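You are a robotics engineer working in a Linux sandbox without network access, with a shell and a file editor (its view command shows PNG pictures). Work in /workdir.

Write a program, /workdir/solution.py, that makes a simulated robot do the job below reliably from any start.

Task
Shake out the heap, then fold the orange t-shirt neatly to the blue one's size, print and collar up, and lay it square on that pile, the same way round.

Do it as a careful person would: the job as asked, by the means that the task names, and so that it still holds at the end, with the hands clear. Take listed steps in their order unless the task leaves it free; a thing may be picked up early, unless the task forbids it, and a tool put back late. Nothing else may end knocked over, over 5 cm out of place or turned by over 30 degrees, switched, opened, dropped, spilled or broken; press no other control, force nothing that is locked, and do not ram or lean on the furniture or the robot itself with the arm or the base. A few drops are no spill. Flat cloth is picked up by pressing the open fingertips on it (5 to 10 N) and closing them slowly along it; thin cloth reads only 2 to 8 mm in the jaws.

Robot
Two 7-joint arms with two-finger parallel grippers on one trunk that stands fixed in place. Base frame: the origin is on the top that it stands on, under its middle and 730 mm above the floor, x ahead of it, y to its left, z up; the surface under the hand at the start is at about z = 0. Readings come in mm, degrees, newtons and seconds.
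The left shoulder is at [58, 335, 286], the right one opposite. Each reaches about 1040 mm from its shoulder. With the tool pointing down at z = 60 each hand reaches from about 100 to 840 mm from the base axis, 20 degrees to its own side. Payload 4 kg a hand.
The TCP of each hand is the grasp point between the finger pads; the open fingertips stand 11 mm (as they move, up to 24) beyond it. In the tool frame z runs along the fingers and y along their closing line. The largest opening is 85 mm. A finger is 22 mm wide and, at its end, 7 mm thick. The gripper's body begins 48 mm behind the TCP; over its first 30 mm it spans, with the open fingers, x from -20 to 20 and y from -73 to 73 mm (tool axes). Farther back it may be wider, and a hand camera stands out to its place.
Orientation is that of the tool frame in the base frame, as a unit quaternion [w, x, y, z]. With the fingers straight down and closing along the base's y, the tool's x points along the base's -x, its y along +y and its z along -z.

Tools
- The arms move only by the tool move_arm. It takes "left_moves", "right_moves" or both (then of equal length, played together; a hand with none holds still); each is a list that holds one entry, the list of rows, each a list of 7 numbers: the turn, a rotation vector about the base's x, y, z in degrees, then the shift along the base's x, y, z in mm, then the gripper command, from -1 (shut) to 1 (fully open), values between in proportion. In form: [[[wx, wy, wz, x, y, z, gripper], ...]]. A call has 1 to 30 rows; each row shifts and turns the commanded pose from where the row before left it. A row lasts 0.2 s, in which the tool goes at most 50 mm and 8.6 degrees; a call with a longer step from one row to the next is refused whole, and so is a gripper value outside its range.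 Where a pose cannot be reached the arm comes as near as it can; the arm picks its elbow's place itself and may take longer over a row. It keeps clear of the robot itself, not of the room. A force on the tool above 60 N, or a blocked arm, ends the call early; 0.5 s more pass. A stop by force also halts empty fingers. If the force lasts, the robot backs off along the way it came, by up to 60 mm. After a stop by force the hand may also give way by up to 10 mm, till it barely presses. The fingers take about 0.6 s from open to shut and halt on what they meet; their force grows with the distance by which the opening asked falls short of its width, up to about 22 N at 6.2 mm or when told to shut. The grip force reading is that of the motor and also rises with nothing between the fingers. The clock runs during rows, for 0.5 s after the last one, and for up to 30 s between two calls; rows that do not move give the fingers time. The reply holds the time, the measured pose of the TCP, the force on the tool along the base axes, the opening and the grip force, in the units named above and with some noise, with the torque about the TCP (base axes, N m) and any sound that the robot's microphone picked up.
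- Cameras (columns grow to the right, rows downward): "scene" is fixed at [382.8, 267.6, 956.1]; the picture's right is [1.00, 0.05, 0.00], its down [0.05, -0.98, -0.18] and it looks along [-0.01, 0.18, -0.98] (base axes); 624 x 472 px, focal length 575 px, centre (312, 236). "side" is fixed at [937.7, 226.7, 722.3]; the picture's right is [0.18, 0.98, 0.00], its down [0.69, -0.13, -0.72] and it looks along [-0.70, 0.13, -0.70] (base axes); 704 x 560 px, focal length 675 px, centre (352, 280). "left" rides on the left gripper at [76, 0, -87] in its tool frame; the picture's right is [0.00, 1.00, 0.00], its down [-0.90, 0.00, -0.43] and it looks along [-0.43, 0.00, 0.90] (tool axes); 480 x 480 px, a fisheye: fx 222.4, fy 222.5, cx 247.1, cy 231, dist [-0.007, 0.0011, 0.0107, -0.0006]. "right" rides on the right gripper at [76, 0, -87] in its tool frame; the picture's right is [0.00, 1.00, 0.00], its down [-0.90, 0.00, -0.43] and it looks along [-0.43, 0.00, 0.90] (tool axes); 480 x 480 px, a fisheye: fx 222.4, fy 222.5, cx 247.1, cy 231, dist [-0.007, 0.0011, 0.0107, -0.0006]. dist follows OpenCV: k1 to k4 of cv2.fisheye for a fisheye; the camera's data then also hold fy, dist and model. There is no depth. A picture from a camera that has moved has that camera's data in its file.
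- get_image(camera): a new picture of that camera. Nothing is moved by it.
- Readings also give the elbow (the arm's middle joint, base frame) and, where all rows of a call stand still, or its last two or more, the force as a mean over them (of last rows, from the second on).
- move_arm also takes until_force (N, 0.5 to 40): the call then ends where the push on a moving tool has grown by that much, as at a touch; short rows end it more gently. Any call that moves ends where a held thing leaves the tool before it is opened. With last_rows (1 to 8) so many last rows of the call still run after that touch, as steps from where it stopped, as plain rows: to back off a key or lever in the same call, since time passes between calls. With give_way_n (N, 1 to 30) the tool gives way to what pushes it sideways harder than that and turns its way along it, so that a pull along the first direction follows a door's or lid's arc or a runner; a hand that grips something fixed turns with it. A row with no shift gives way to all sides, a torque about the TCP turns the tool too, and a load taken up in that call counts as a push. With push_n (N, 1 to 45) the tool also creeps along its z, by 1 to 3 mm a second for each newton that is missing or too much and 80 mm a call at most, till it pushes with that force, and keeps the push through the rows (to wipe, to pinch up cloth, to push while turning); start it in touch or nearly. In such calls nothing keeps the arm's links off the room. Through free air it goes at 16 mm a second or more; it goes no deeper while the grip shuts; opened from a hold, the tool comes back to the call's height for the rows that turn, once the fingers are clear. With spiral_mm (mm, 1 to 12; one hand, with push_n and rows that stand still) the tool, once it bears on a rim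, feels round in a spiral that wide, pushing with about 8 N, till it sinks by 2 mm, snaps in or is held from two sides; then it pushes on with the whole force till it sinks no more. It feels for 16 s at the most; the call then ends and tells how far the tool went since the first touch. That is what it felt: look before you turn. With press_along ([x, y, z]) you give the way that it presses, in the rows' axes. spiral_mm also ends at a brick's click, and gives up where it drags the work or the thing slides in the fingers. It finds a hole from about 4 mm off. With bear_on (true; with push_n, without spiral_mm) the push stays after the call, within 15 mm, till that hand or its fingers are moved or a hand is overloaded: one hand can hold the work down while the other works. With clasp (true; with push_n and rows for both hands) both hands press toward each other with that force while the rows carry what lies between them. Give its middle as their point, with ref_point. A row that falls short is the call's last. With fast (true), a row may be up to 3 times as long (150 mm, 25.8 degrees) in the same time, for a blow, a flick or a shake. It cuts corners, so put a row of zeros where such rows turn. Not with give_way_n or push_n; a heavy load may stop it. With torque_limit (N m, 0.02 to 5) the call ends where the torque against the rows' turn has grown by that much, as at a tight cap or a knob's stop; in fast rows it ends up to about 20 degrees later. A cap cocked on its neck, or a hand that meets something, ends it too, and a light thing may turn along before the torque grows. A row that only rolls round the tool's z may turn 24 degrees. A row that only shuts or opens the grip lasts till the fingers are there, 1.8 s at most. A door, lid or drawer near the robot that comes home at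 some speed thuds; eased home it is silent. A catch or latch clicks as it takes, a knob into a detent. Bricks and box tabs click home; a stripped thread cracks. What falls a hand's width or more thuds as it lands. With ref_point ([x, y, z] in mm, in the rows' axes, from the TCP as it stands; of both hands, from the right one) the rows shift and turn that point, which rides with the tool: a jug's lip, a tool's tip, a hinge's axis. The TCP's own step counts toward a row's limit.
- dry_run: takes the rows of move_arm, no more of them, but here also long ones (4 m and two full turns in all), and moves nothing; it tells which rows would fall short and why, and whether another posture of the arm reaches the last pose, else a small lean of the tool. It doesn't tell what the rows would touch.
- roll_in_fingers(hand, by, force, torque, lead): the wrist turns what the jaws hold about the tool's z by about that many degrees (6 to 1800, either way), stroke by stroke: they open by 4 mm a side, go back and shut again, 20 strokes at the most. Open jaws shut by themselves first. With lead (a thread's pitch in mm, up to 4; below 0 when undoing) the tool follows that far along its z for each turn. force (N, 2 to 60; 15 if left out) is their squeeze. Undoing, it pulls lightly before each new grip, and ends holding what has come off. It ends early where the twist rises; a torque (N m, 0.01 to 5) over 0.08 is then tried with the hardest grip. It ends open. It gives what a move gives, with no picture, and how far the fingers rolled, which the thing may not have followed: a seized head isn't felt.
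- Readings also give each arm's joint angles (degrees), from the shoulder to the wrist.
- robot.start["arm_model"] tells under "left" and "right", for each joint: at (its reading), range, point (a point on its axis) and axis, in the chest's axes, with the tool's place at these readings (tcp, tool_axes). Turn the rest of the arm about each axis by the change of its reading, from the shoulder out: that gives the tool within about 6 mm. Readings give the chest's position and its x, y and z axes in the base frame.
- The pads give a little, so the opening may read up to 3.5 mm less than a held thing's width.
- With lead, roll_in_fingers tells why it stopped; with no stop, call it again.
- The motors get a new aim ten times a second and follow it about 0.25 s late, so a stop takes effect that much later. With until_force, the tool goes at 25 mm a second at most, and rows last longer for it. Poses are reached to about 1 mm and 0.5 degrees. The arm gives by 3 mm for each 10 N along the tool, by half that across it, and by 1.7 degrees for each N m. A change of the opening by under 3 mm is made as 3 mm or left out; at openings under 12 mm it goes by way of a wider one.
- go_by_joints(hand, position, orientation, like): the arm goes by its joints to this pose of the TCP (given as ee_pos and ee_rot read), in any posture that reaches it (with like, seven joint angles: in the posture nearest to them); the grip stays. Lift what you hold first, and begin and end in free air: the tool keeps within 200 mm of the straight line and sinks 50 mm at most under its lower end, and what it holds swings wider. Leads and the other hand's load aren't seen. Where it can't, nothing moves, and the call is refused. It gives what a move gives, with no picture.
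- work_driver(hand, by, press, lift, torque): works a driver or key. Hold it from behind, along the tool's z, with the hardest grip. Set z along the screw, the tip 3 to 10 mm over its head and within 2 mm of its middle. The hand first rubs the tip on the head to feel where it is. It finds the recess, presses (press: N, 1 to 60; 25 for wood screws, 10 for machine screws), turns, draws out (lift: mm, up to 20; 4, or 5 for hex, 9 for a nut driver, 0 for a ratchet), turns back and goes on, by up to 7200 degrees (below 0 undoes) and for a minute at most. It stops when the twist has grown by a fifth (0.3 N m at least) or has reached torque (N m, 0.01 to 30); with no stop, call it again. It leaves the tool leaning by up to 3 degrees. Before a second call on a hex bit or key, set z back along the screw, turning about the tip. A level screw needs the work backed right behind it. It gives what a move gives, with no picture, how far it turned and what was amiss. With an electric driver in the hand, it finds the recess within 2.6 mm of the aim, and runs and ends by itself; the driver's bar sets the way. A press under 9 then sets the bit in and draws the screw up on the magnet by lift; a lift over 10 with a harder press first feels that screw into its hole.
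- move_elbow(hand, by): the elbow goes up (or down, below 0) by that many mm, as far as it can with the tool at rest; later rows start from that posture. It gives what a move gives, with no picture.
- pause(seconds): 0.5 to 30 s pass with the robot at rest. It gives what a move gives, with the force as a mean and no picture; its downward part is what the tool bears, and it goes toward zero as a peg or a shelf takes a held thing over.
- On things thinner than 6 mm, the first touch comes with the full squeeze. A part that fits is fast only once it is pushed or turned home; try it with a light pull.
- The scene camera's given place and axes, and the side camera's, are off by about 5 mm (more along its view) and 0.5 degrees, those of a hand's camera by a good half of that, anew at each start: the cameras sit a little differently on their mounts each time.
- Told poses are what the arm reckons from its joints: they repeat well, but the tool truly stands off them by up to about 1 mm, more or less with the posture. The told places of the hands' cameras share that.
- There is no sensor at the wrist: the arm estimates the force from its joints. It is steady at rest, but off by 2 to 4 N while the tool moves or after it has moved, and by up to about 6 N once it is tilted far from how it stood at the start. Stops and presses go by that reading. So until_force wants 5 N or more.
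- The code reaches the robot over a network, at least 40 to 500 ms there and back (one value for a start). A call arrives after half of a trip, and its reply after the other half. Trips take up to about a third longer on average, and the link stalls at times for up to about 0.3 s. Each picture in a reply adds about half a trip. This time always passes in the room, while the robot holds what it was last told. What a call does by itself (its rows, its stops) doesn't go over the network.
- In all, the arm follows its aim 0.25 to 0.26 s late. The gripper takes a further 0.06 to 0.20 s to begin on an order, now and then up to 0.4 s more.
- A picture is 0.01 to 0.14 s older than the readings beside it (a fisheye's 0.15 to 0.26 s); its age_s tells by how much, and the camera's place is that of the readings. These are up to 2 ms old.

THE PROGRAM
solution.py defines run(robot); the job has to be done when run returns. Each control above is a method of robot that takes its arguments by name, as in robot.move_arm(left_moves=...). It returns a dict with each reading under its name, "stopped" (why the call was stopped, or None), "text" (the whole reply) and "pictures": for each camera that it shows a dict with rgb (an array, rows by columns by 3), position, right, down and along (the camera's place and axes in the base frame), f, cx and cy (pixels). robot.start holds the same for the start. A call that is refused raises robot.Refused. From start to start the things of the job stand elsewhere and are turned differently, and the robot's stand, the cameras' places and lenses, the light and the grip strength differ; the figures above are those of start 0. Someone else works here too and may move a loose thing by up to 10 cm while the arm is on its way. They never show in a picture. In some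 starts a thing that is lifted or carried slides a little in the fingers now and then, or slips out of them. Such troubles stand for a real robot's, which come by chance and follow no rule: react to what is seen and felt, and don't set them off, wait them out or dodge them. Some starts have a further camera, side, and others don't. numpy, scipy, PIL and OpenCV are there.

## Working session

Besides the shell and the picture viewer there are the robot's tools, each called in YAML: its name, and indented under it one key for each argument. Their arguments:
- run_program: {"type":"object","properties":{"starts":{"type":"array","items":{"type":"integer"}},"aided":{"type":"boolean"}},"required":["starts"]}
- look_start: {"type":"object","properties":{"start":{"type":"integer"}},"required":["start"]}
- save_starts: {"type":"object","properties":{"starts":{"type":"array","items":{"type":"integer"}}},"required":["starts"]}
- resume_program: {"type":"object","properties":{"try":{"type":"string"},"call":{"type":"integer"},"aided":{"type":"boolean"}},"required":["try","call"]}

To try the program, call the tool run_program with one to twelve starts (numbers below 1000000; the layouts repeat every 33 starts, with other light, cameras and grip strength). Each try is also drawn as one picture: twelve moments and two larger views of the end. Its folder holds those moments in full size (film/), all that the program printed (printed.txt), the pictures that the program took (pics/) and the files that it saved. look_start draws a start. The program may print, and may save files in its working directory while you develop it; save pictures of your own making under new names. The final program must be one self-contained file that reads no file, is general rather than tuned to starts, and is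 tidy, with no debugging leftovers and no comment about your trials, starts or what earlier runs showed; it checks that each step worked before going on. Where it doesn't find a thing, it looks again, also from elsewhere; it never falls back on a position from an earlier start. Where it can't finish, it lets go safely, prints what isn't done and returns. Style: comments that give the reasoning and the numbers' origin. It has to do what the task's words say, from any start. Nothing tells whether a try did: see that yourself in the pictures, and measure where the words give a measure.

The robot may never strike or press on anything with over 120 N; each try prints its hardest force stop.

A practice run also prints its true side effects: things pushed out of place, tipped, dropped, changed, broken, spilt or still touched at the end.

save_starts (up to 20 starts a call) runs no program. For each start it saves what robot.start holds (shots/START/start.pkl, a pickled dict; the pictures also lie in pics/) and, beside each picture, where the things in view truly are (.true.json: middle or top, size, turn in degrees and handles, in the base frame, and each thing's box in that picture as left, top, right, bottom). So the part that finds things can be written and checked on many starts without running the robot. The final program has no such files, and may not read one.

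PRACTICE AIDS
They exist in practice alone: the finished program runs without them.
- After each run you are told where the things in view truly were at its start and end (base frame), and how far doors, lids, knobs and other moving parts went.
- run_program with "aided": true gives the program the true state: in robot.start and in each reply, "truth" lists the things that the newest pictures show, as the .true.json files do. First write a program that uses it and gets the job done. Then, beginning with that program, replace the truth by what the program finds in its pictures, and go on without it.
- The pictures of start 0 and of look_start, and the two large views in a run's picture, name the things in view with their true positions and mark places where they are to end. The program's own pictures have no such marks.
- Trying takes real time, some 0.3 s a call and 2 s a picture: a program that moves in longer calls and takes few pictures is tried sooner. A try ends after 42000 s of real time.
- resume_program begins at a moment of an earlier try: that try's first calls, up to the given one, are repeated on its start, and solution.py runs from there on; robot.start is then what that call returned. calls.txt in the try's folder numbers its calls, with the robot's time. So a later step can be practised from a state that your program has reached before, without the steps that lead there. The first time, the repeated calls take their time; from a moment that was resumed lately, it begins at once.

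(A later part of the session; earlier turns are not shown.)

```bash
cd /workdir; sed -n 272,345p src/f_job.py; cat dev/tail.py; cat dev/variants.py; ls runs | tail -3; ls runs/019* | head -30
```

```text
        return plan[:, LAID, XY], way

    def spread_heap(self, cloth):
        """Find two far corners of the cloth by trailing it out, and spread it by them."""
        tips, outward, bluntness = cloth.tips()
        hand, tip, outward = self.trail_out(tips, outward, 60 * bluntness - 50 * length(tips - cloth.centre) / length(tips - cloth.centre).max())
        # From a sleeve or a hem corner the far tip is 470 mm or more away.
        if length(tip - self.arms.aim[hand, XY]) < 440:
            self.let_go()
            hand, tip, outward = self.trail_out(tip[None], outward[None])
        return self.spread(both(hand, self.arms.aim[hand], tip_tracks(tip, outward)), SKEW_COSTS)

    def spread_again(self, cloth, held, way, repeats):
        """Held by a sleeve and a hem corner, the shirt trails its other sleeve farthest.

        That sleeve lies nearer to the hem corner, so the farther of the two is the first sleeve.
        If that leads nowhere, it was the collar, and the other two corners are the hem's.
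        """
        tips, outward, _ = cloth.tips()
        trailing = (tips @ way).argmin()
        nearer, farther = held[length(held - tips[trailing]).argsort()]
        first = length(tips - (nearer if repeats % 4 == 3 else farther)).argmin()
        one, other = (tip_tracks(tips[k], outward[k]) for k in sorted((trailing, first), key=lambda k: -tips[k, 1]))
        crossed = np.array([0, 1])[:, None, None]
        return self.spread(either_way(one[:, None], other), np.add.outer(SKEW_COSTS, SKEW_COSTS) + crossed)

    def least_strain(self, plans, extra=0.0):
        """The strain of the easiest of plans [choice, site] at each site."""
        return (self.arms.rated(plans[..., KEY_STEPS, :])[1] + self.cramped(plans) + extra).min(0)

    def side_strain(self, origins, axes, side):
        hem, cuff = (flap_track(origins, axes, side, self.pile.size[0] / 2, point, point)
                     for point in ((HEM_CORNER[0] + 10, 10), CUFF_TOP))
        in_turn = np.maximum(self.least_strain(alone(hem)), self.least_strain(alone(cuff)))
        return np.minimum(self.least_strain(either_way(hem, cuff)), in_turn + ONE_HANDED)

    def folding_strain(self, origins, axes):
        """How awkward the three folds are for shirts that lie at these places.

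        The stiffer the folds have made the shirt, the better it slides to where
        there is room; so the strain of the later ones counts less.
        """
        def eased(cost, scale):
            return scale * np.log1p(cost / scale)

        first, second = np.sort([self.side_strain(origins, axes, side) for side in (1, -1)], 0)
        width, packet_length = self.pile.size
        last = self.least_strain(cross_fold_plans(origins + axes * SHIRT_LENGTH, -axes, width / 2, packet_length))
        return eased(2 * first, 25) + eased(second, 3) + eased(last, 3)

    def lay_by_hem(self, cloth, corners, inward):
        """Take the hem by its corners and lay the shirt flat, print down, where it can be folded."""
        pinches = either_way(hem_track(*corners, inward), hem_track(*corners[::-1], inward))
        if (self.arms.rated(pinches)[1] + self.cramped(pinches)).min() > MOST_STRAIN - 2:
            cloth.origin, cloth.axis = corners.mean(0), inward
            self.make_room(cloth, pinches)
            return None, None
        # The same face stays up if each hand keeps to its side of the shirt's axis.
        sides = np.sign((pinches[:, 0, SHUT, XY] - pinches[:, 1, SHUT, XY]) @ right_of(inward)) * (-1 if cloth.print_up else 1)
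        span = 2 * (HEM_CORNER[0] - CORNER_INSET)

        def plans_at(origins, axes):
            plans = [pair_plans(grips, origins + axes * BITE, -axes, side * right_of(axes), span, HANG_BY_HEM, wipe)
                     for wipe in (WIPE, 15) for grips, side in zip(pinches, sides)]
            hanging = [placed([(side * CUFF_LOW[0], SHIRT_LENGTH + DRAG)], origins[:, None], axes[:, None]) for side in (1, -1)]
            cost = self.folding_strain(origins, axes) + self.scene.snagging(*hanging)
            cost = cost + excess(80 - length((origins + axes * SHIRT_LENGTH)[:, None] - self.laid), 0, 30).sum(-1)
            if not cloth.print_up:  # it may only be covered, and then the hem has to be taken once more
                ends = [placed((side * (HEM_CORNER[0] + 5), -15), origins, axes) for side in (1, -1)]
                again = either_way(hem_track(*ends, axes), hem_track(*ends[::-1], axes))
                cost = cost + (self.arms.rated(again)[1].min(0) - 4).clip(0, 8)
            return np.array(plans), np.add.outer((0, 0, 5, 5), cost)

        plan, axis = self.scene.best_site(SHIRT_POINTS, SHIRT_MARGINS, plans_at)


# ======================= development only =======================
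import os, sys, time, pickle, traceback
class Halt(BaseException): pass
def say(*a):
    with open('log.txt','a') as f: print(*a,file=f)
def ints(x): return str(np.rint(np.asarray(x,float)).astype(int).tolist()).replace(' ','')
class Spy:
    def __init__(s,r,cap):
        s.r=r;s.Refused=r.Refused;s.t0=time.time();s.cap=cap;s.n=0;s.T=s.B=None;s.t=0
        s.start=r.start if 'left_ee_pos' in r.start else r.pause(seconds=0.5)
    def note(s,tag,r):
        s.n+=1
        for t in r.get('truth') or []:
            if 'orange' in t['name']:s.T=t
            if 'blue t' in t['name']:s.B=t
        if 'time' not in r:return r
        s.t=r['time'];st=[f.name for f in traceback.extract_stack() if f.name not in('note','follow','must_follow','move_arm','w')]
        say(s.n,'.'.join(st[-2:]),tag,'t',r['time'],'real %.0f'%(time.time()-s.t0),*['| %s z%.1f F%s w%s'%(ints(r[h+'_ee_pos'][:2]),r[h+'_ee_pos'][2],ints(r[h+'_ft_force']),r[h+'_opening']) for h in HANDS],(r['stopped'] or '')[:110])
        say('    #q',*[ints(r[h+'_joint angles']) for h in HANDS])
        for l in r['text'].split('\n'):
            if l and not l.startswith(('time','left_','right_','chest','left joints','right joints','stopped')): say('    !',l[:220])
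        if s.B and 'push' in ''.join(st): say('    #B',ints(s.B['centre']),s.B['yaw'])
        if s.T: say('    #T',ints(s.T['own_corners']),ints(s.T['neck']),{k:v for k,v in s.T.items() if k not in('own_corners','neck','name','box','corners','centre')})
        if time.time()-s.t0>s.cap: raise Halt()
        return r
    def move_arm(s,**k): return s.note('[%d]'%len(k['left_moves'][0]),s.r.move_arm(**k))
    def pause(s,**k): return s.note('',s.r.pause(**k))
    def get_image(s,**k): return s.note('',s.r.get_image(**k))
    def go_by_joints(s,**k):
        try: return s.note(k['hand']+ints(k['like']),s.r.go_by_joints(**k))
        except s.Refused as e: say('    ! refused',str(e)[:200]);raise
def hook(owner,name,after=None,before=None):
    f=getattr(owner,name)
    def w(*a,**k):
        if before: before(*a,**k)
        r=f(*a,**k)
        if after: after(r,*a,**k)
        return r
    setattr(owner,name,w)
def why(a,plans,k):
    P=a.rated(plans[k][None],True)[0][0];P=np.concatenate([a.aim[:,None],P],1);n=P.shape[1];t=np.arange(0,n-.99,1/3)
    Q=np.stack([[np.interp(t,range(n),P[h,:,j]) for j in range(7)] for h in(0,1)]).transpose(0,2,1);B=[];o={}
    for h in(0,1):
        q=within_reach(h,Q[h]);ax,w,e=posture(h,q);b=balls(h,ax,w,e,q[:,6]);B.append(b);sp=length(w-SHOULDERS[h]);be=angle_between(w-e,ax[...,2]);hi=np.cross(ax[...,2],w-e)
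        ro=q[:,3]-azimuth(h,q[:,:2]);ro+=wrap(np.degrees(np.arctan2(-dot(hi,ax[...,0]),dot(hi,ax[...,1])))-ro);pi=(q[:,2]<8)*(q[:,6]>40);le=length(q[:,LEAN])
        for nm,v in dict(far=excess(sp,FARTHEST+3,5),near=excess(-sp,3-NEAREST,8),bend=excess(be,MOST_BEND+1,3),straight=excess(-be,-22,14),roll=excess(abs(ro),145,8),lean=excess(le,0,35)+excess(le*pi,20,6),uneven=excess(abs(dot(q[:,LEAN]-Q[h][:,LEAN],ax[:,XY,1]))*pi,0,1.5),
            fixed=excess(-gap(b[:,LOWER],BALL_RADII[LOWER],FIXED_BALLS[:,XYZ],FIXED_BALLS[:,3]),-40,9),own=excess(-gap(b[:,HAND],BALL_RADII[HAND],b[:,UPPER],BALL_RADII[UPPER]),-30,11),obst=excess(-clearance(b,a.obstacles),-8,2.3)).items():o['LR'[h]+nm]=v
    o['arms']=excess(-gap(B[0],BALL_RADII,B[1],BALL_RADII),-70,15)
    say('   why',*['%s %.0f@%.1f'%(k,v.max(),t[v.argmax()]-1) for k,v in o.items() if v.max()>1.5])
_run=run
def run(robot):
    G=globals();n=int(os.getcwd().split('start')[-1].split('_')[0]) if 'start' in os.getcwd() else 0
    v=VARIANTS.get(n,{});G.update(v);say('variant',v);spy=Spy(robot,CAP);e=Arms.easiest
    def easy(a,plans,extra=0.,*more):
        who=[f.name for f in traceback.extract_stack() if f.name not in('easy','best_site','make_fold','w','slide','tow')][-1];c=a.rated(plans,True)[1] if who!='look' or MOCK else 0
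        try:r=e(a,plans,extra,*more)
        except NoRoom: say('plan',who,'- NO%.0f'%np.min(c));why(a,plans,np.unravel_index(c.argmin(),c.shape)) if MOCK else 0;raise
        if who!='look' or MOCK: say('plan',who,ints(r[1]),'%.0f/%.0f'%(c[r[1]],(c+extra)[r[1]]))
        if MOCK and c[r[1]]>4: why(a,plans,r[1])
        return r
    Arms.easiest=easy;MOCK='mock' in os.getcwd()
    def shot(views,sc,*a,**k):
        pickle.dump(dict(views=[(v.camera,v.layers['clear']>0) for v in views],T=spy.T,B=spy.B,table=np.packbits(sc.table),t=spy.t),open('look_%03d.pkl'%spy.n,'wb'))
        if sc.pile and spy.B: say('pile',spy.n,ints(sc.pile.size),'off',ints(local(sc.pile.centre,np.array(spy.B['centre'][:2]),toward(spy.B['yaw']+90))),'%.1f'%wrap(bearing(sc.pile.axis)-spy.B['yaw']-90))
    hook(Scene,'photograph',shot)
    def room(j,cloth,plans,*a):
        c=j.arms.rated(plans)[1];k=np.unravel_index(c.argmin(),c.shape);say('room: strain %.0f cramped %.0f key %.0f'%(c[k],j.cramped(plans)[k],j.arms.rated(plans[...,KEY_STEPS,:])[1].min()));why(j.arms,plans,k)
    hook(Job,'make_room',before=room)
    hook(Cloth,'__init__',lambda r,c,*a:say('cloth',spy.n,'overlap %.3f'%c.overlap,'flat',c.flat(),'up',c.print_up,ints(c.origin),ints(bearing(c.axis)),'hems',len(c.hems())))
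    hook(Box,'__init__',lambda r,b,*a:sys._getframe(3).f_code.co_name!='photograph' and say('box',spy.n,ints(b.centre),ints(bearing(b.axis)),ints(b.size),'out %.0f full %.2f'%(b.sticks_out,b.fullness)))
    hook(Setback,'__init__',lambda r,s,*a:say('SETBACK',*a))
    hook(Job,'misfit',lambda r,j,b:say('RESULT misfit %.0f off'%r,ints(local(b.centre,j.pile.centre,j.pile.axis)),'turn %.0f'%wrap(bearing(b.axis)-bearing(j.pile.axis)),ints(b.size),'out %.0f full %.2f'%(b.sticks_out,b.fullness),'print %.0f'%((b.point(0,.5)-b.print_at)@b.axis)))
    hook(Job,'crowded',lambda r,j:say('crowded',r));hook(Job,'push_pile',before=lambda j,w,d:say('push',ints(bearing(w)),ints(d),ints(j.pile.centre)))
    def snap(*a,**k):
        for c in('side','scene'):
            try: spy.get_image(camera=c)
            except robot.Refused: pass
    if SNAP:
        late=lambda *a,**k:any(f.name in('stack',) for f in traceback.extract_stack()) and snap()
        hook(Job,'carry',late);hook(Job,'pinch',late);hook(Job,'release',late);hook(Job,'fold',snap)
    try:_run(spy)
    except Halt: say('HALT')
    except Exception: say(traceback.format_exc())
    say('END t',spy.t,spy.T,spy.B)
A=dict(TOW_BITE=40.,TOW_Z=25.,TOW_WIPE=40.,TOW_WIDTH=60,OVER=None);B=dict(TOW_BITE=34.,TOW_Z=34.,TOW_WIPE=25.,TOW_WIDTH=55,OVER=None);C=dict(TOW_BITE=50.,TOW_Z=22.,TOW_WIPE=45.,TOW_WIDTH=60,OVER=None)
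def V(a,*n): return dict(a,NEXT=list(n))
VARIANTS={366:V(A,dict(B,OVER=35)),369:V(B,dict(A,OVER=20)),372:V(C,dict(A,OVER=35)),374:V(A,B),379:V(B,dict(C,OVER=35)),380:V(C,dict(B,OVER=20)),381:V(A,dict(C,OVER=20)),383:V(B,A),384:V(A,dict(A,OVER=35)),388:V(B,C),373:V(A),390:V(A)};CAP=5700;SNAP=True
019_start384
019_start388
019_start390
runs/019_start366:
calls.txt
film
film.png
log.txt
look_002.pkl
look_006.pkl
look_009.pkl
look_017.pkl
look_029.pkl
look_042.pkl
look_054.pkl
look_065.pkl
look_074.pkl
look_082.pkl
look_091.pkl
look_102.pkl
look_105.pkl
look_123.pkl
look_138.pkl
look_154.pkl
look_157.pkl
look_160.pkl
pics
printed.txt
solution.py

runs/019_start369:
calls.txt
film
```

```bash
cd /workdir; cat src/a_geometry.py src/b_vision.py
```

```text
"""Shake out a t-shirt, fold it to the size of the folded ones and lay it on their pile.

The shirt is only ever gripped while it lies on the table, and each step is
chosen from what the two hand cameras see there:

  heap             lift it by a tip, shake it and trail it out: its far end is a corner
  two far corners  stretch it between the hands, shake it, lay it down: the hem lies open
  hem              take both its corners and lay the shirt flat, print down
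  flat shirt       fold both sides in, then the collar end over the hem, which turns the print up
  packet           take it by its open end, with both hands, and lay it on the pile

Where a check fails, the hands let go and the job goes on from what is then seen.

Lengths are in mm, angles in degrees and forces in N, all in the base frame.
"""
import contextlib
import itertools

import cv2
import numpy as np
from scipy import ndimage
from scipy.spatial import cKDTree
from scipy.spatial.transform import Rotation
from scipy.stats import siegelslopes

HANDS = ("left", "right")


class Setback(Exception):
    """A step did not work; the hands let go and the job goes on from what is seen."""


class NoRoom(Setback):
    """The arms have no safe way to make a step; nothing has moved."""


class Stuck(Exception):
    """The job cannot be finished."""


# ---------------------------------------------------------------- plane geometry

def length(v):
    return np.linalg.norm(v, axis=-1)


def unit(v):
    return v / (length(v)[..., None] + 1e-9)


def dot(a, b):
    return np.sum(a * b, axis=-1)


def bearing(v):
    return np.degrees(np.arctan2(v[..., 1], v[..., 0]))


def toward(angle):
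    return np.stack([np.cos(np.radians(angle)), np.sin(np.radians(angle))], -1)


def right_of(v):
    return np.stack([v[..., 1], -v[..., 0]], -1)


def wrap(angle, period=360):
    return (angle + period / 2) % period - period / 2


def placed(points, origin, axis):
    """Points given as (across, along) in a frame at origin whose 'along' is axis."""
    points = np.asarray(points, float)
    return origin + points[..., :1] * right_of(axis) + points[..., 1:] * axis


def local(points, origin, axis):
    """The inverse of placed()."""
    return np.stack([dot(points - origin, right_of(axis)), dot(points - origin, axis)], -1)


def resampled(polygon, step):
    """Evenly spaced points along a closed polygon."""
    ring = np.vstack([polygon, polygon[:1]]).astype(float)
    way = np.r_[0, np.cumsum(length(np.diff(ring, axis=0)))]
    at = np.arange(0, way[-1], step)
    return np.column_stack([np.interp(at, way, ring[:, k]) for k in (0, 1)])


def covering(polygon, step=50):
    """Points on and in a polygon."""
    polygon = np.asarray(polygon, np.float32)
    grid = itertools.product(*(np.arange(low, high, step, dtype=float) for low, high in zip(polygon.min(0), polygon.max(0))))
    return np.vstack([polygon, resampled(polygon, step), *(p for p in grid if cv2.pointPolygonTest(polygon, p, False) > 0)])


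def excess(value, limit, scale):
    """A cost that is zero up to the limit and 1 at one scale beyond it."""
    return (np.maximum(value - limit, 0) / scale) ** 2


# ---------------------------------------------------------------- maps of the table

# Maps cover what the arms reach, in cells of about one hand camera pixel.
CELL = 2.0
MAP_CORNER = np.array([-200.0, -950.0])
MAP_XY = MAP_CORNER + CELL * np.stack(np.meshgrid(np.arange(620), np.arange(950)), -1)


def lookup(grid, points):
    cells = np.rint((points - MAP_CORNER) / CELL).astype(int)
    return grid[cells[..., 1].clip(0, grid.shape[0] - 1), cells[..., 0].clip(0, grid.shape[1] - 1)]


def filled(polygon):
    mask = np.zeros(MAP_XY.shape[:2], np.uint8)
    cv2.fillPoly(mask, [np.rint((polygon - MAP_CORNER) / CELL).astype(np.int32)], 1)
    return mask > 0


def depth_inside(mask):
    """Distance from the mask's border, negative outside it."""
    inner, outer = (cv2.distanceTransform(m.astype(np.uint8), cv2.DIST_L2, 5) for m in (mask, ~mask))
    return CELL * np.clip(np.where(mask, inner - 0.5, 0.5 - outer), -1000, 1000)


def disc(diameter):
    cells = int(diameter / CELL) | 1
    return cv2.getStructuringElement(cv2.MORPH_ELLIPSE, (cells, cells))


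def opened(mask, diameter):
    return cv2.morphologyEx(mask.astype(np.uint8), cv2.MORPH_OPEN, disc(diameter)) > 0


def closed(mask, diameter):
    return cv2.morphologyEx(mask.astype(np.uint8), cv2.MORPH_CLOSE, disc(diameter)) > 0


def area(mask):
    return mask.sum() * CELL ** 2


def main_patch(mask, within):
    """The connected patch that covers most of 'within', with its holes filled."""
    labels, _ = ndimage.label(mask)
    counts = np.bincount(labels[within & mask], minlength=1)
    if not counts.any():
        return np.zeros_like(mask)
    return ndimage.binary_fill_holes(labels == counts.argmax())


def outline(mask):
    rings, _ = cv2.findContours(mask.astype(np.uint8), cv2.RETR_EXTERNAL, cv2.CHAIN_APPROX_NONE)
    return MAP_CORNER + CELL * max(rings, key=cv2.contourArea)[:, 0]


def hull(points):
    return cv2.convexHull(points.astype(np.float32))[:, 0].astype(float)


# ---------------------------------------------------------------- seeing

class View:
    """A hand camera's picture, sorted by colour and laid onto level planes."""

    def __init__(self, picture, obstacles=()):
        self.camera, self.pixels = picture, {}
        rgb = cv2.GaussianBlur(np.asarray(picture["rgb"], np.float32), (0, 0), 0.8) + 3
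        # Colour ratios don't change with shade; taken against the wood's, nor with the light.
        red = np.log(rgb[..., 0] / rgb[..., 1])
        warm = np.log(rgb[..., 0] / rgb[..., 2])
        rows, columns = np.indices(red.shape)
        # The lens's circle, without the part that shows the hand's own fingers.
        clear = np.hypot(columns - picture["cx"], rows - picture["cy"]) < 1.06 * picture["f"]
        clear &= rows - picture["cy"] < np.where(np.abs(columns - picture["cx"]) < 125, 15, 60)
        clear = clear.astype(np.uint8)
        for *centre, radius in obstacles:
            rim, ahead = self.project(centre + radius * unit(np.array(list(itertools.product((-1, 0, 1), repeat=3)))))
            if ahead.any():
                cv2.fillConvexPoly(clear, np.rint(hull(rim)).astype(np.int32), 0)
        woody = (clear > 0) & (red > 0.12) & (red < 0.46) & (warm - red > 0.24)
        wood_red, wood_warm = (np.median(red[woody]), np.median(warm[woody])) if woody.sum() > 2000 else (0.28, 0.75)
        red, warm = red - wood_red, warm - wood_warm
        # Against the wood the shirt is 0.35 redder, the floor 0.5 and the blue shirt 1.2 colder.
        # In blue light the ironing board's cover is over twice as bright, the floor about as bright.
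        pale = np.log(rgb[..., 2] / np.median(rgb[woody if woody.any() else ~woody, 2])) - 0.5
        self.layers = {"clear": clear - 0.5, "pale": pale, "orange": red - 0.17, "blue": -0.68 - warm,
                       "wood": np.minimum(0.11 - np.abs(red - 0.02), 0.24 - np.abs(warm))}

    def project(self, points):
        """Pixels of points in the fisheye picture, and whether they lie in its field."""
        camera = self.camera
        ray = points - np.asarray(camera["position"])
        x, y, z = (ray @ np.asarray(camera[axis]) for axis in ("right", "down", "along"))
        off_axis = np.hypot(x, y) + 1e-9
        angle = np.arctan2(off_axis, z)
        scale = angle * np.polyval([*camera["dist"][::-1], 1], np.minimum(angle, 1.3) ** 2) / off_axis
        return np.stack([camera["cx"] + camera["f"] * scale * x, camera["cy"] + camera["fy"] * scale * y], -1), angle < 1.3

    def laid(self, z, *images):
        if z not in self.pixels:
            self.pixels[z] = self.project(np.dstack([MAP_XY, np.full(MAP_XY.shape[:2], z)]))[0].astype(np.float32)
        return [cv2.remap(image.astype(np.float32), self.pixels[z], None, cv2.INTER_LINEAR, borderValue=-1)
                for image in images]

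    def shows(self, colour, z):
        """Maps of where the plane at height z has that colour, and of where it is seen at all."""
        score, clear = self.laid(z, self.layers[colour], self.layers["clear"])
        return (score > 0) & (clear > 0), clear > 0


def agreed(views, colour, z, within):
    """The patch of that colour at height z on which the views agree.

    Their borders are averaged where they differ by no more than the cameras'
    mounting error (4 mm each). A larger difference is the parallax of something
    higher, and there the innermost border is the true one.
    """
    depths = []
    for view in views:
        mask, seen = view.shows(colour, z)
        patch = closed(main_patch(closed(opened(mask, 6), 10), within), 26)
        patch = ndimage.binary_fill_holes(patch)
        depth = np.where(patch, depth_inside(patch | ~seen), depth_inside(patch))
        depths.append(np.ma.array(depth, mask=~(seen | patch)))
    depths = np.ma.stack(depths)
    return main_patch(np.minimum(depths.mean(0), depths.min(0) + 4).filled(-1) > 0, within)


def print_on(views, colour, z, patch):
    """The print is what lacks the cloth's colour well inside its outline."""
    inner = depth_inside(patch) > 14
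    return max((inner & seen & ~mask for mask, seen in (view.shows(colour, z) for view in views)), key=area)


def share_seen(views, z, patch):
    """How much of the patch's outline is its own, and not the border of what can be seen."""
    seen = np.any([view.shows("clear", z)[1] for view in views], 0)
    return (lookup(depth_inside(seen), outline(patch)) > 5).mean()


class Box:
    """The rectangle of a folded shirt; its axis points from the fold to the collar."""

    def __init__(self, mask, collar_way):
        self.mask, self.print_at = mask, None
        rim = outline(mask)
        sides = toward(cv2.minAreaRect(rim.astype(np.float32))[2] + np.arange(0, 360, 90))
        self.axis = sides[np.argmax(sides @ collar_way)]
        self.centre = MAP_XY[mask].mean(0)
        # The two long sides give the direction better than the rounded corners do.
        for _ in range(3):
            s, t = local(rim, self.centre, self.axis).T
            middle = np.abs(t) < 0.32 * np.ptp(t)
            (slope_a, left), (slope_b, right) = (siegelslopes(s[middle & side], t[middle & side]) for side in (s < 0, s > 0))
            fold = np.median(t[(t < 0) & (np.abs(s) < 0.4 * (right - left))])
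            collar = np.percentile(t, 97)
            self.centre = placed([(left + right) / 2, (fold + collar) / 2], self.centre, self.axis)
            self.axis = unit(placed([(slope_a + slope_b) / 2, 1], 0, self.axis))
        self.size = np.array([right - left, collar - fold]) + CELL
        self.sticks_out = (np.abs(local(rim, self.centre, self.axis)) - self.size / 2).max()
        self.fullness = area(mask) / self.size.prod()

    def point(self, across, along):
        """A point in shares of the size, from -0.5 to 0.5."""
        return placed(self.size * (across, along), self.centre, self.axis)

    def section(self, along):
        """The middle and the width of the cloth at that share of the length."""
        s, t = local(MAP_XY[self.mask], self.point(0, along), self.axis).T
        left, right = np.percentile(s[np.abs(t) < 12], (0.5, 99.5))
        return placed(((left + right) / 2, 0), self.point(0, along), self.axis), right - left + CELL

    def nearest_way(self, way):
        """Of the four directions along its sides, the one nearest to this."""
        return toward(bearing(way) + wrap(bearing(self.axis) - bearing(way), 90))

    def shape(self):
        return self.size * [(-.5, -.5), (.5, -.5), (.5, .5), (-.5, .5)]

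    def corners(self):
        return placed(self.shape(), self.centre, self.axis)


# The pile is two folded shirts of 21 mm each.
PILE_TOP = 42.0


def find_folded(views, colour, z, mask):
    """A folded shirt that shows its print, which lies in the half away from the collar."""
    if area(mask) < 150 ** 2 or share_seen(views, z, mask) < 0.85:
        return None
    marks = print_on(views, colour, z, mask)
    if not 500 < area(marks) < 12000:  # the whole print covers about 6000 mm2
        return None
    box = Box(mask, unit(MAP_XY[mask].mean(0) - MAP_XY[marks].mean(0)))
    box.print_at = MAP_XY[marks].mean(0)
    centred = abs(local(box.print_at, box.centre, box.axis)[0]) < 22
    return box if centred and 0.85 < box.fullness < 1.1 else None


# Half the outline of the shirt lying flat, as (across, along) from the middle of its hem,
# measured in the hand cameras' pictures.
HEM_CORNER, ARMPIT, CUFF_LOW, CUFF_TOP = (158, 0), (158, 250), (205, 250), (246, 330)
SHOULDER, COLLAR_END, NAPE = (155, 386), (50, 433), (0, 424)
HALF_SHIRT = np.array([HEM_CORNER, ARMPIT, CUFF_LOW, CUFF_TOP, SHOULDER, COLLAR_END], float)
SHIRT = np.vstack([HALF_SHIRT, [NAPE], HALF_SHIRT[::-1] * (-1, 1)])
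SHIRT_RIM = resampled(SHIRT, 8)
ON_BODY = np.abs(SHIRT_RIM[:, 0]) <= ARMPIT[0]
SHIRT_LENGTH = COLLAR_END[1]


def matched(origin, axis, tree, weights=1.0, rounds=15):
    """Move the shirt's outline rigidly onto the nearest points of a seen outline."""
    for reach in np.geomspace(40, 8, rounds):
        distance, nearest = tree.query(placed(SHIRT_RIM, origin, axis))
        trust = weights / (1 + (distance / reach) ** 2)
        model_mean, seen_mean = (np.average(p, 0, trust) for p in (SHIRT_RIM, tree.data[nearest]))
        model, seen = SHIRT_RIM - model_mean, tree.data[nearest] - seen_mean
        axis = unit(trust @ (model[:, 1:] * seen - model[:, :1] * right_of(seen)))
        origin = seen_mean - placed(model_mean, 0, axis)
    return origin, axis


class Cloth:
    """What is seen of the orange shirt."""

    def __init__(self, views, mask, z):
        self.mask = mask
        self.rim = resampled(outline(mask), 3)
        self.tree = cKDTree(self.rim)
        self.depth = depth_inside(mask)
        self.centre = MAP_XY[mask].mean(0)
        self.print_up = area(print_on(views, "orange", z, mask)) > 300
        middle = SHIRT_RIM.mean(0)
        fits = [matched(self.centre - placed(middle, 0, axis), axis, self.tree) for axis in toward(np.arange(0, 360, 30))]
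        shapes = [filled(placed(SHIRT, *fit)) for fit in fits]
        overlaps = [(shape & mask).sum() / (shape | mask).sum() for shape in shapes]
        self.overlap = max(overlaps)
        self.origin, self.axis = matched(*fits[np.argmax(overlaps)], self.tree, ON_BODY)

    def flat(self):
        """The body lies open. A cuff may be turned over, as long as it stays outside the side fold."""
        missing = -lookup(self.depth, placed(SHIRT_RIM[ON_BODY], self.origin, self.axis))
        across = local(self.rim, self.origin, self.axis)[:, 0]
        return (self.overlap > 0.85 and missing.max() < 22 and missing.mean() < 8
                and min(across.max(), -across.min()) > ARMPIT[0] + 20)

    def tips(self):
        """Corners of the outline, their outward directions and the share of cloth round them."""
        corners = cv2.approxPolyDP(hull(self.rim).astype(np.float32), 6, True)[:, 0].astype(float)
        cells = MAP_XY[self.mask]
        near = [cells[length(cells - corner) < 45] for corner in corners]
        outward = unit(corners - [part.mean(0) for part in near])
        bluntness = np.array([len(part) for part in near]) * CELL ** 2 / (np.pi * 45 ** 2)
        return corners, outward, bluntness

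    def hems(self):
        """Straight edges of the hem's length between two square corners, as (corners, inward).

        One that is shorter by a tenth has a corner tucked under, which laying it out would not undo.
        """
        if self.flat():
            return [(placed([HEM_CORNER, np.negative(HEM_CORNER)], self.origin, self.axis), self.axis)]
        corners, _, _ = self.tips()
        found = []
        for a, b in itertools.permutations(corners, 2):
            half, middle, inward = length(b - a) / 2, (a + b) / 2, -right_of(unit(b - a))
            if not (0.91 < half / HEM_CORNER[0] < 1.03 and lookup(self.depth, middle + 40 * inward) > 15
                    and ((self.rim - middle) @ inward).max() > ARMPIT[1]):
                continue
            edge = [(s, 0) for s in np.linspace(-half, half, 12)]
            sides = [(s, t) for s in (-half, half) for t in (15, 30, 45, 60, 75, 90)]
            error = np.sqrt(np.mean(lookup(self.depth, placed(edge + sides, middle, inward)) ** 2))
            if error < 17:
                found.append((error, np.array([a, b]), inward))
        return [hem[1:] for hem in sorted(found, key=lambda hem: hem[0])]
```

```bash
cd /workdir; cat src/c_arms.py
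```

```text
# ---------------------------------------------------------------- a model of the arms

# From robot.start["arm_model"]; the shut fingertips stand 24 mm beyond the TCP.
SHOULDERS = np.array([[60.0, 330.0, 286.0], [60.0, -330.0, 286.0]])
UPPER_ARM, FOREARM, TIP = 421.0, 314.0, 24.3
WRIST_TO_TIP = 309.5 + TIP
# The elbow's range keeps the wrist 243 to 735 mm from the shoulder, and the wrist bends
# by 117 degrees at most; these leave a margin.
NEAREST, FARTHEST, MOST_BEND = 275.0, 712.0, 104.0
# Nearer than this to the upright through the shoulder, the wrist makes the elbow swing round.
OVERHEAD = 60.0

# A pose is 7 numbers: the place of the shut fingertips, the bearing of the tool's x
# (the camera's side), the lean of the fingers from straight down as a vector, the opening.
XY, XYZ, Z, HEADING, LEAN, WIDTH = slice(0, 2), slice(0, 3), 2, 3, slice(4, 6), 6
UPRIGHT = np.zeros(2)


def pose(xy, z, heading, lean=UPRIGHT, width=0.0):
    xy = np.asarray(xy, float)
    parts = xy[..., 0], xy[..., 1], z, heading, lean[..., 0], lean[..., 1], width
    return np.stack(np.broadcast_arrays(*parts), -1)


def altered(q, z=None, width=None, shift=UPRIGHT):
    return pose(q[..., XY] + shift, q[..., Z] if z is None else z, q[..., HEADING], q[..., LEAN],
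                q[..., WIDTH] if width is None else width)


def track(*poses):
    """One hand's poses in a row; leading axes number alternatives."""
    return np.stack(np.broadcast_arrays(*poses), -2)


HOVER, TOUCH, SHUT, CARRY = 0, 1, 2, 3  # the steps that a pinching hand's track begins with

# Open jaws stand this wide: enough to gather a grip of cloth, and slim beside the other hand.
JAWS = 45.0
# An idle hand waits ahead of its own shoulder and outward, higher than the hands start.
PARKED = np.array([pose((400, 490), 360, 25, width=JAWS), pose((400, -490), 360, -25, width=JAWS)])


def orientation(q):
    flat = q.reshape(-1, 7)
    lean = Rotation.from_rotvec(np.c_[right_of(flat[:, LEAN]), np.zeros(len(flat))], degrees=True)
    return lean * Rotation.from_euler("xz", np.c_[np.full(len(flat), 180), flat[:, HEADING]], degrees=True)


def finger_axis(q):
    tilt = np.radians(length(q[..., LEAN]))[..., None]
    return np.concatenate([unit(q[..., LEAN]) * np.sin(tilt), -np.cos(tilt)], -1)


def azimuth(hand, xy):
    return bearing(xy - SHOULDERS[hand, XY])


def angle_between(a, b):
    return np.degrees(np.arccos(dot(unit(a), unit(b)).clip(-1, 1)))


def raised_elbow(hand, wrist):
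    line = wrist - SHOULDERS[hand]
    span = length(line).clip(150, UPPER_ARM + FOREARM - 1)[..., None]
    line = unit(line)
    along = (span ** 2 + UPPER_ARM ** 2 - FOREARM ** 2) / (2 * span)
    up = unit([0, 0, 1] - line * line[..., 2:])
    return SHOULDERS[hand] + along * line + np.sqrt(UPPER_ARM ** 2 - along ** 2) * up


def within_reach(hand, q, line=None):
    """The pose with the fingers leant, along a line if given, just so far that elbow and wrist stay in range."""
    q = q.copy()
    outward = unit(q[..., XY] - SHOULDERS[hand, XY])
    line = outward if line is None else line * np.sign(dot(line, outward))[..., None]
    for _ in range(8):
        fingers = finger_axis(q)
        wrist = q[..., XYZ] - WRIST_TO_TIP * fingers
        span = length(wrist - SHOULDERS[hand])
        bend = angle_between(wrist - raised_elbow(hand, wrist), fingers)
        ahead = dot(wrist[..., XY] - SHOULDERS[hand, XY], outward)
        easing = np.minimum(0.6 * (bend - MOST_BEND), np.degrees((ahead - OVERHEAD) / WRIST_TO_TIP)).clip(0)
        more = np.degrees((span - span.clip(NEAREST, FARTHEST)) / WRIST_TO_TIP) + easing
        q[..., LEAN] += line * more.clip(-12, 12)[..., None]
    return q


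def posture(hand, q):
    """Tool axes, wrist and elbow of an arm that holds its elbow up."""
    axes = orientation(q).as_matrix().reshape(q.shape[:-1] + (3, 3))
    wrist = q[..., XYZ] - WRIST_TO_TIP * axes[..., 2]
    return axes, wrist, raised_elbow(hand, wrist)


# An arm as a chain of balls: four on the upper arm, two on the forearm, then those of the hand as
# (x, y and z from the wrist, share of the opening added to y, radius): its body, two cameras, two fingers.
HAND_BALLS = np.array([(0, 0, 0, 0, 58), (0, 0, 80, 0, 48), (0, 0, 160, 0, 48), (0, 0, 220, 0, 42),
                       (76, 0, 222, 0, 28), (-50, 0, 150, 0, 35)]
                      + [(0, side * y, z, side * share, radius) for side in (1, -1)
                         for y, z, share, radius in ((42, 238, 0.06, 25), (15, 281, 0.5, 19), (1, 322, 0.5, 12))])
BALL_RADII = np.r_[55, 55, 55, 65, 50, 50, HAND_BALLS[:, 4]]
UPPER, LOWER, HAND = slice(0, 3), slice(3, None), slice(7, None)
# The two arms' columns and the camera post between them.
FIXED_BALLS = np.array([[x, y, z, 50] for x, y, _ in SHOULDERS for z in range(30, 300, 64)]
                       + [[0, 0, 30, 48]] + [[0, 0, z, 28] for z in range(90, 900, 60)], float)


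def shortening(width):
    """The fingers swing on links of 57 mm, so open ones end higher than shut ones."""
    return 57 - np.sqrt(57 ** 2 - (width / 2 - 5.5) ** 2)


def balls(hand, axes, wrist, elbow, width):
    shoulder = SHOULDERS[hand]
    arm = np.stack([shoulder + (elbow - shoulder) * k for k in (0.25, 0.5, 0.75, 1)]
                   + [elbow + (wrist - elbow) * k for k in (1 / 3, 2 / 3)], -2)
    share, width = HAND_BALLS[:, 3], width[..., None]
    parts = HAND_BALLS[:, XYZ] + np.stack([0 * share * width, share * width, -2 * np.abs(share) * shortening(width)], -1)
    return np.concatenate([arm, wrist[..., None, :] + parts @ np.swapaxes(axes, -1, -2)], -2).astype(np.float32)


def gap(a, radii_a, b, radii_b):
    b = b.astype(np.float32)
    squared = dot(a, a)[..., :, None] + dot(b, b)[..., None, :] - 2 * a @ np.swapaxes(b, -1, -2)
    return (np.sqrt(np.abs(squared)) - np.add.outer(radii_a, radii_b).astype(np.float32)).min((-1, -2))


def clearance(body, obstacles):
    """The gap between an arm's balls and things given as (map of the distance from it, its height)."""
    return np.min([np.full(body.shape[:-1], 999.0)] + [
        np.hypot(lookup(distance, body[..., XY]).clip(0), (body[..., Z] - top).clip(0)) - BALL_RADII
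        for distance, top in obstacles], (0, -1))


MOST_STRAIN = 12


def strain(plans, obstacles):
    """How awkward plans [..., hand, step, pose] are: under 1 is easy, over MOST_STRAIN is not tried."""
    between = [plans[..., :-1, :] + np.diff(plans, axis=-2) * k for k in (1 / 3, 2 / 3)]
    plans = np.concatenate([plans] + between, -2)
    cost, bodies = 0, []
    for hand in (0, 1):
        asked = plans[..., hand, :, :]
        q = within_reach(hand, asked)
        axes, wrist, elbow = posture(hand, q)
        body = balls(hand, axes, wrist, elbow, q[..., WIDTH])
        span = length(wrist - SHOULDERS[hand])
        bend = angle_between(wrist - elbow, axes[..., 2])
        ahead = dot(wrist[..., XY] - SHOULDERS[hand, XY], toward(azimuth(hand, q[..., XY])))
        hinge = np.cross(axes[..., 2], wrist - elbow)
        roll = q[..., HEADING] - azimuth(hand, q[..., XY])
        roll += wrap(np.degrees(np.arctan2(-dot(hinge, axes[..., 0]), dot(hinge, axes[..., 1]))) - roll)
        # Leant along their closing line, open fingers don't both reach the table.
        pinching = (q[..., Z] < 50) * (q[..., WIDTH] > 40)
        uneven = np.abs(dot(q[..., LEAN] - asked[..., LEAN], axes[..., XY, 1])) * pinching
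        lean = length(q[..., LEAN])
        cost = (cost + excess(span, FARTHEST + 3, 5) + excess(-span, 3 - NEAREST, 8) + excess(OVERHEAD - ahead, -50, 20)
                + excess(bend, MOST_BEND + 1, 3) + excess(-bend, -22, 14)  # a straight wrist is singular
                + excess(np.abs(roll), 145, 8) + excess(np.abs(roll), 60, 300)  # joint 7 ends at 175
                + excess(lean, 0, 35) + excess(lean * pinching, 20, 6) + excess(uneven, 0, 1.5)
                + excess(-gap(body[..., LOWER, :], BALL_RADII[LOWER], FIXED_BALLS[:, XYZ], FIXED_BALLS[:, 3]), -40, 7.5)
                + excess(-gap(body[..., HAND, :], BALL_RADII[HAND], body[..., UPPER, :], BALL_RADII[UPPER]), -30, 11)
                + excess(-clearance(body, obstacles), -8, 2.3))
        bodies.append(body)
    cost = cost + excess(-gap(bodies[0], BALL_RADII, bodies[1], BALL_RADII), -70, 15)
    return 0.85 * cost.max(-1) + 0.15 * cost.mean(-1)


def both(hand, own, other):
    """Plans from the track of one hand and that of the other."""
    pair = np.broadcast_arrays(own, other)
    return np.stack(pair[::-1] if hand else pair, -3)


def either_way(first, second):
    """Plans with each hand on either track."""
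    return np.stack([both(0, first, second), both(1, first, second)])


def alone(own):
    """Plans with either hand on the track and the other one parked."""
    return np.stack([both(hand, own, PARKED[1 - hand]) for hand in (0, 1)])


def pinching_hands(plans):
    """Which hands of plans [..., hand, step, pose] begin by coming down on the cloth."""
    return plans[..., HOVER, Z] - plans[..., :SHUT, Z].min(-1) > 50


def wrist_choices(plans):
    """Four versions of each plan, and which of them are distinct.

    The jaws work the same half a turn on, so a pinching hand has a choice of its two mildest rolls.
    Where it has to lean, it does so about its closing line, so that both fingers touch down.
    """
    plans, free = plans.copy(), pinching_hands(plans)
    flips = np.zeros((2,) + plans.shape)
    for hand in (0, 1):
        own = plans[..., hand, :, :][free[..., hand]]
        if len(own):
            touch = own[:, TOUCH]
            lean = within_reach(hand, touch, toward(touch[:, HEADING]))[:, LEAN] - touch[:, LEAN]
            lean = unit(lean) * length(lean).clip(0, 45)[:, None]
            own[:, :CARRY, LEAN] += lean[:, None]
            own[:, :CARRY, Z] += corner_drop(lean)[:, None]
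            roll = own[..., HEADING] - azimuth(hand, own[..., XY])
            middle = (roll.max(-1) + roll.min(-1))[:, None] / 2
            own[..., HEADING] += wrap(middle, 180) - middle
            plans[..., hand, :, :][free[..., hand]] = own
            flips[hand][..., hand, :, HEADING][free[..., hand]] = -np.copysign(180, wrap(middle, 180))
    return (np.stack([plans, plans + flips[0], plans + flips[1], plans + flips[0] + flips[1]]),
            np.stack([np.ones_like(free[..., 0]), free[..., 0], free[..., 1], free.all(-1)]))


def corner_drop(lean):
    """How much lower than its middle a leant fingertip's corner is; the tip's flat is 14 mm wide."""
    return 7 * np.radians(length(lean))


# ---------------------------------------------------------------- moving

TRAVEL = 85  # mm a row for empty hands in free air


class Arms:
    """Turns poses into rows and keeps track of what was last commanded."""

    def __init__(self, robot):
        self.robot = robot
        self.reading = robot.start
        self.obstacles = []
        self.aim = np.array([self.measured(hand) for hand in (0, 1)])

    def read(self, hand, name):
        return np.array(self.reading[f"{HANDS[hand]}_{name}"], float)

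    def joint_sense(self, hand):
        """The arms are mirrored: joints 1 and 7 of the left one count clockwise."""
        return 1 if hand else -1

    def measured(self, hand):
        turn = Rotation.from_quat(np.roll(self.read(hand, "ee_rot"), -1))
        axis = turn.apply([0, 0, 1])
        tip = self.read(hand, "ee_pos") + TIP * axis
        lean = unit(axis[XY]) * angle_between(axis, np.array([0, 0, -1.0]))
        upright = Rotation.from_rotvec([*right_of(-lean), 0], degrees=True) * turn
        about = azimuth(hand, tip[XY]) + self.joint_sense(hand) * self.read(hand, "joint angles")[6]
        heading = about + wrap(bearing(upright.apply([1, 0, 0])) - about)
        return pose(tip[XY], tip[Z], heading, lean, min(self.read(hand, "opening"), 85.0))

    def body(self, hand):
        q = self.measured(hand)
        return balls(hand, *posture(hand, q)[:2], self.read(hand, "elbow"), q[WIDTH])

    def approaches(self, goals):
        """Ways from here to goals [..., hand, pose]: straight, with empty hands swinging apart to turn, and level at first."""
        here = np.broadcast_to(self.aim, goals.shape)
        halfway = (here + goals) / 2
        apart = pose((goals[..., XY] + PARKED[:, XY]) / 2, PARKED[:, Z], goals[..., HEADING], goals[..., LEAN], goals[..., WIDTH])
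        level = altered(here + 0.8 * (goals - here), z=np.maximum(here[..., Z], goals[..., Z]))
        return np.stack([track(here, via, goals) for via in (halfway, np.where(here[..., [WIDTH]] > 0, apart, halfway), level)])

    def rated(self, plans, from_here=False):
        """Plans [..., hand, step, pose] with the best rolls of the wrists, and their strain."""
        def rate(some):
            cost = strain(some, self.obstacles)
            fair = cost < 4 * MOST_STRAIN
            if from_here and fair.any():
                cost[fair] = np.maximum(cost[fair], strain(self.approaches(some[fair, :, 0]), self.obstacles).min(0))
            return cost

        choices, distinct = wrist_choices(plans)
        tried = choices[distinct]
        cost = np.full(distinct.shape, np.inf)
        cost[distinct] = np.concatenate([rate(tried[k:k + 100]) for k in range(0, len(tried), 100)])
        return np.take_along_axis(choices, cost.argmin(0)[None, ..., None, None, None], 0)[0], cost.min(0)

    def approach(self, plan):
        """The plan with the easiest way to its first step put before it."""
        ways = self.approaches(plan[:, 0])
        finely = np.concatenate([track(*np.linspace(ways[..., leg, :], ways[..., leg + 1, :], 5)) for leg in (0, 1)], -2)
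        return np.concatenate([ways[(strain(finely, self.obstacles) + (0, 1, 1)).argmin()][:, 1:2], plan], 1)

    def easiest(self, plans, extra=0.0, limit=MOST_STRAIN):
        """The safe plan with the least strain plus extra cost, and its index."""
        plans, cost = self.rated(plans, from_here=True)
        # A posture that is awkward already must not keep the arms from leaving it.
        limit = max(limit, strain(track(self.aim), self.obstacles) + 4)
        if cost.min() > limit:
            raise NoRoom("the arms have no room for the next step")
        best = np.unravel_index(np.where(cost > limit, np.inf, cost + extra).argmin(), cost.shape)
        return plans[best], best

    def holds(self, hand):
        """Empty jaws shut to 0.0 mm; a single layer of the shirt reads over 1 mm."""
        return self.aim[hand, WIDTH] == 0 and self.read(hand, "opening") > 0.6

    def steps(self, start, goal, stride, turn):
        """Poses [step, hand] from start to goal, at most a stride and a turn apart."""
        def at(shares):
            line = start + (goal - start) * shares[:, None, None]
            return np.stack([within_reach(hand, line[:, hand]) for hand in (0, 1)], 1)

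        shares = np.linspace(0, 1, 61)
        change = np.diff(at(shares), axis=0)
        swing = np.hypot(change[..., HEADING], length(change[..., LEAN]))
        effort = np.r_[0, np.cumsum(np.maximum(length(change[..., XYZ]) / stride, swing / turn).max(1) + 1e-9)]
        count = max(1, int(np.ceil(effort[-1] - 1e-3)))
        return at(np.interp(np.linspace(0, effort[-1], count + 1)[1:], effort, shares))

    def follow(self, plan, stride=48, fast=False, **options):
        """Move through plan [hand, step, pose]; stride is in mm a row, one value or one a step."""
        poses = [self.aim]
        goals = np.swapaxes(plan, 0, 1)
        for start, goal, pace in zip([self.aim, *goals], goals, np.broadcast_to(stride, len(goals))):
            poses.extend(self.steps(start, goal, pace, 13 if fast else 7.8))
        for hand, way in enumerate(np.swapaxes(poses, 0, 1)):
            gaps = clearance(balls(hand, *posture(hand, way), way[:, WIDTH]), self.obstacles)
            if gaps.min() < min(gaps[0], 0) - 3:
                raise NoRoom("something stands in the hands' way")
        rows, ends = [], []
        for before, after in zip(poses, poses[1:]):
            turn = (orientation(after) * orientation(before).inv()).as_rotvec(degrees=True)
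            shift = (after - before)[:, XYZ] - TIP * (finger_axis(after) - finger_axis(before))
            size = max(length(turn).max() / 8.5, length(shift).max() / 49.5) / (3 if fast else 1)
            parts = int(size) + 1
            grip = 5 * np.rint(after[:, WIDTH] / 5) / 42.5 - 1  # the jaws don't follow steps under 3 mm
            rows += [np.c_[turn / parts, shift / parts, grip]] * parts
            ends += [before + (after - before) * (k + 1) / parts for k in range(parts)]
        for first in range(0, len(rows), 30):
            part = np.array(rows[first:first + 30])
            try:
                self.reading = self.robot.move_arm(left_moves=[part[:, 0].tolist()], right_moves=[part[:, 1].tolist()],
                                                   fast=fast, **options)
            except self.robot.Refused as refusal:
                raise NoRoom(f"the robot refused a move ({refusal})") from refusal
            self.aim = ends[first + len(part) - 1].copy()
            # A pressed hand gives 3 mm for 10 N, so 20 mm off means that the rows weren't played.
            missed = max(length(self.measured(hand)[XYZ] - self.aim[hand, XYZ]) for hand in (0, 1)) > 20
            if self.reading["stopped"] or missed or "out of reach" in self.reading["text"]:
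                for hand in (0, 1):
                    self.aim[hand, :WIDTH] = self.measured(hand)[:WIDTH]
                if self.reading["stopped"] or missed or first + 30 < len(rows):
                    return False
        return True

    def must_follow(self, plan, stride=48, fast=False, **options):
        if not self.follow(plan, stride, fast, **options):
            raise Setback(f"a move ended early ({self.reading['stopped'] or 'out of reach'})")

    def twisted(self, hand):
        """How far the joints along the upper arm and the forearm have wound up."""
        joints = np.abs(self.read(hand, "joint angles"))
        return max(joints[2], joints[4] - 30)

    def settle(self, hand, q):
        """Rolling the wrist makes the elbow drift sideways; take up a pose the way strain() expects it."""
        q = within_reach(hand, q)
        axes, wrist, elbow = posture(hand, q)
        if max(length(self.read(hand, "elbow") - elbow), length((self.aim[hand] - q)[XYZ]), self.twisted(hand)) < 45:
            return
        ahead = azimuth(hand, wrist[XY])
        upper, sense = elbow - SHOULDERS[hand], self.joint_sense(hand)
        like = [sense * ahead, np.degrees(np.arctan2(upper[XY] @ toward(ahead), upper[Z])), 0,
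                angle_between(upper, wrist - elbow), 0, angle_between(wrist - elbow, axes[:, 2]),
                sense * (q[HEADING] - ahead)]
        try:
            self.reading = self.robot.go_by_joints(
                hand=HANDS[hand], position=(q[XYZ] - TIP * axes[:, 2]).tolist(),
                orientation=np.roll(orientation(q).as_quat()[0], 1).tolist(), like=[float(a) for a in like])
        except self.robot.Refused:
            return
        self.aim[hand, :WIDTH] = self.measured(hand)[:WIDTH]
```

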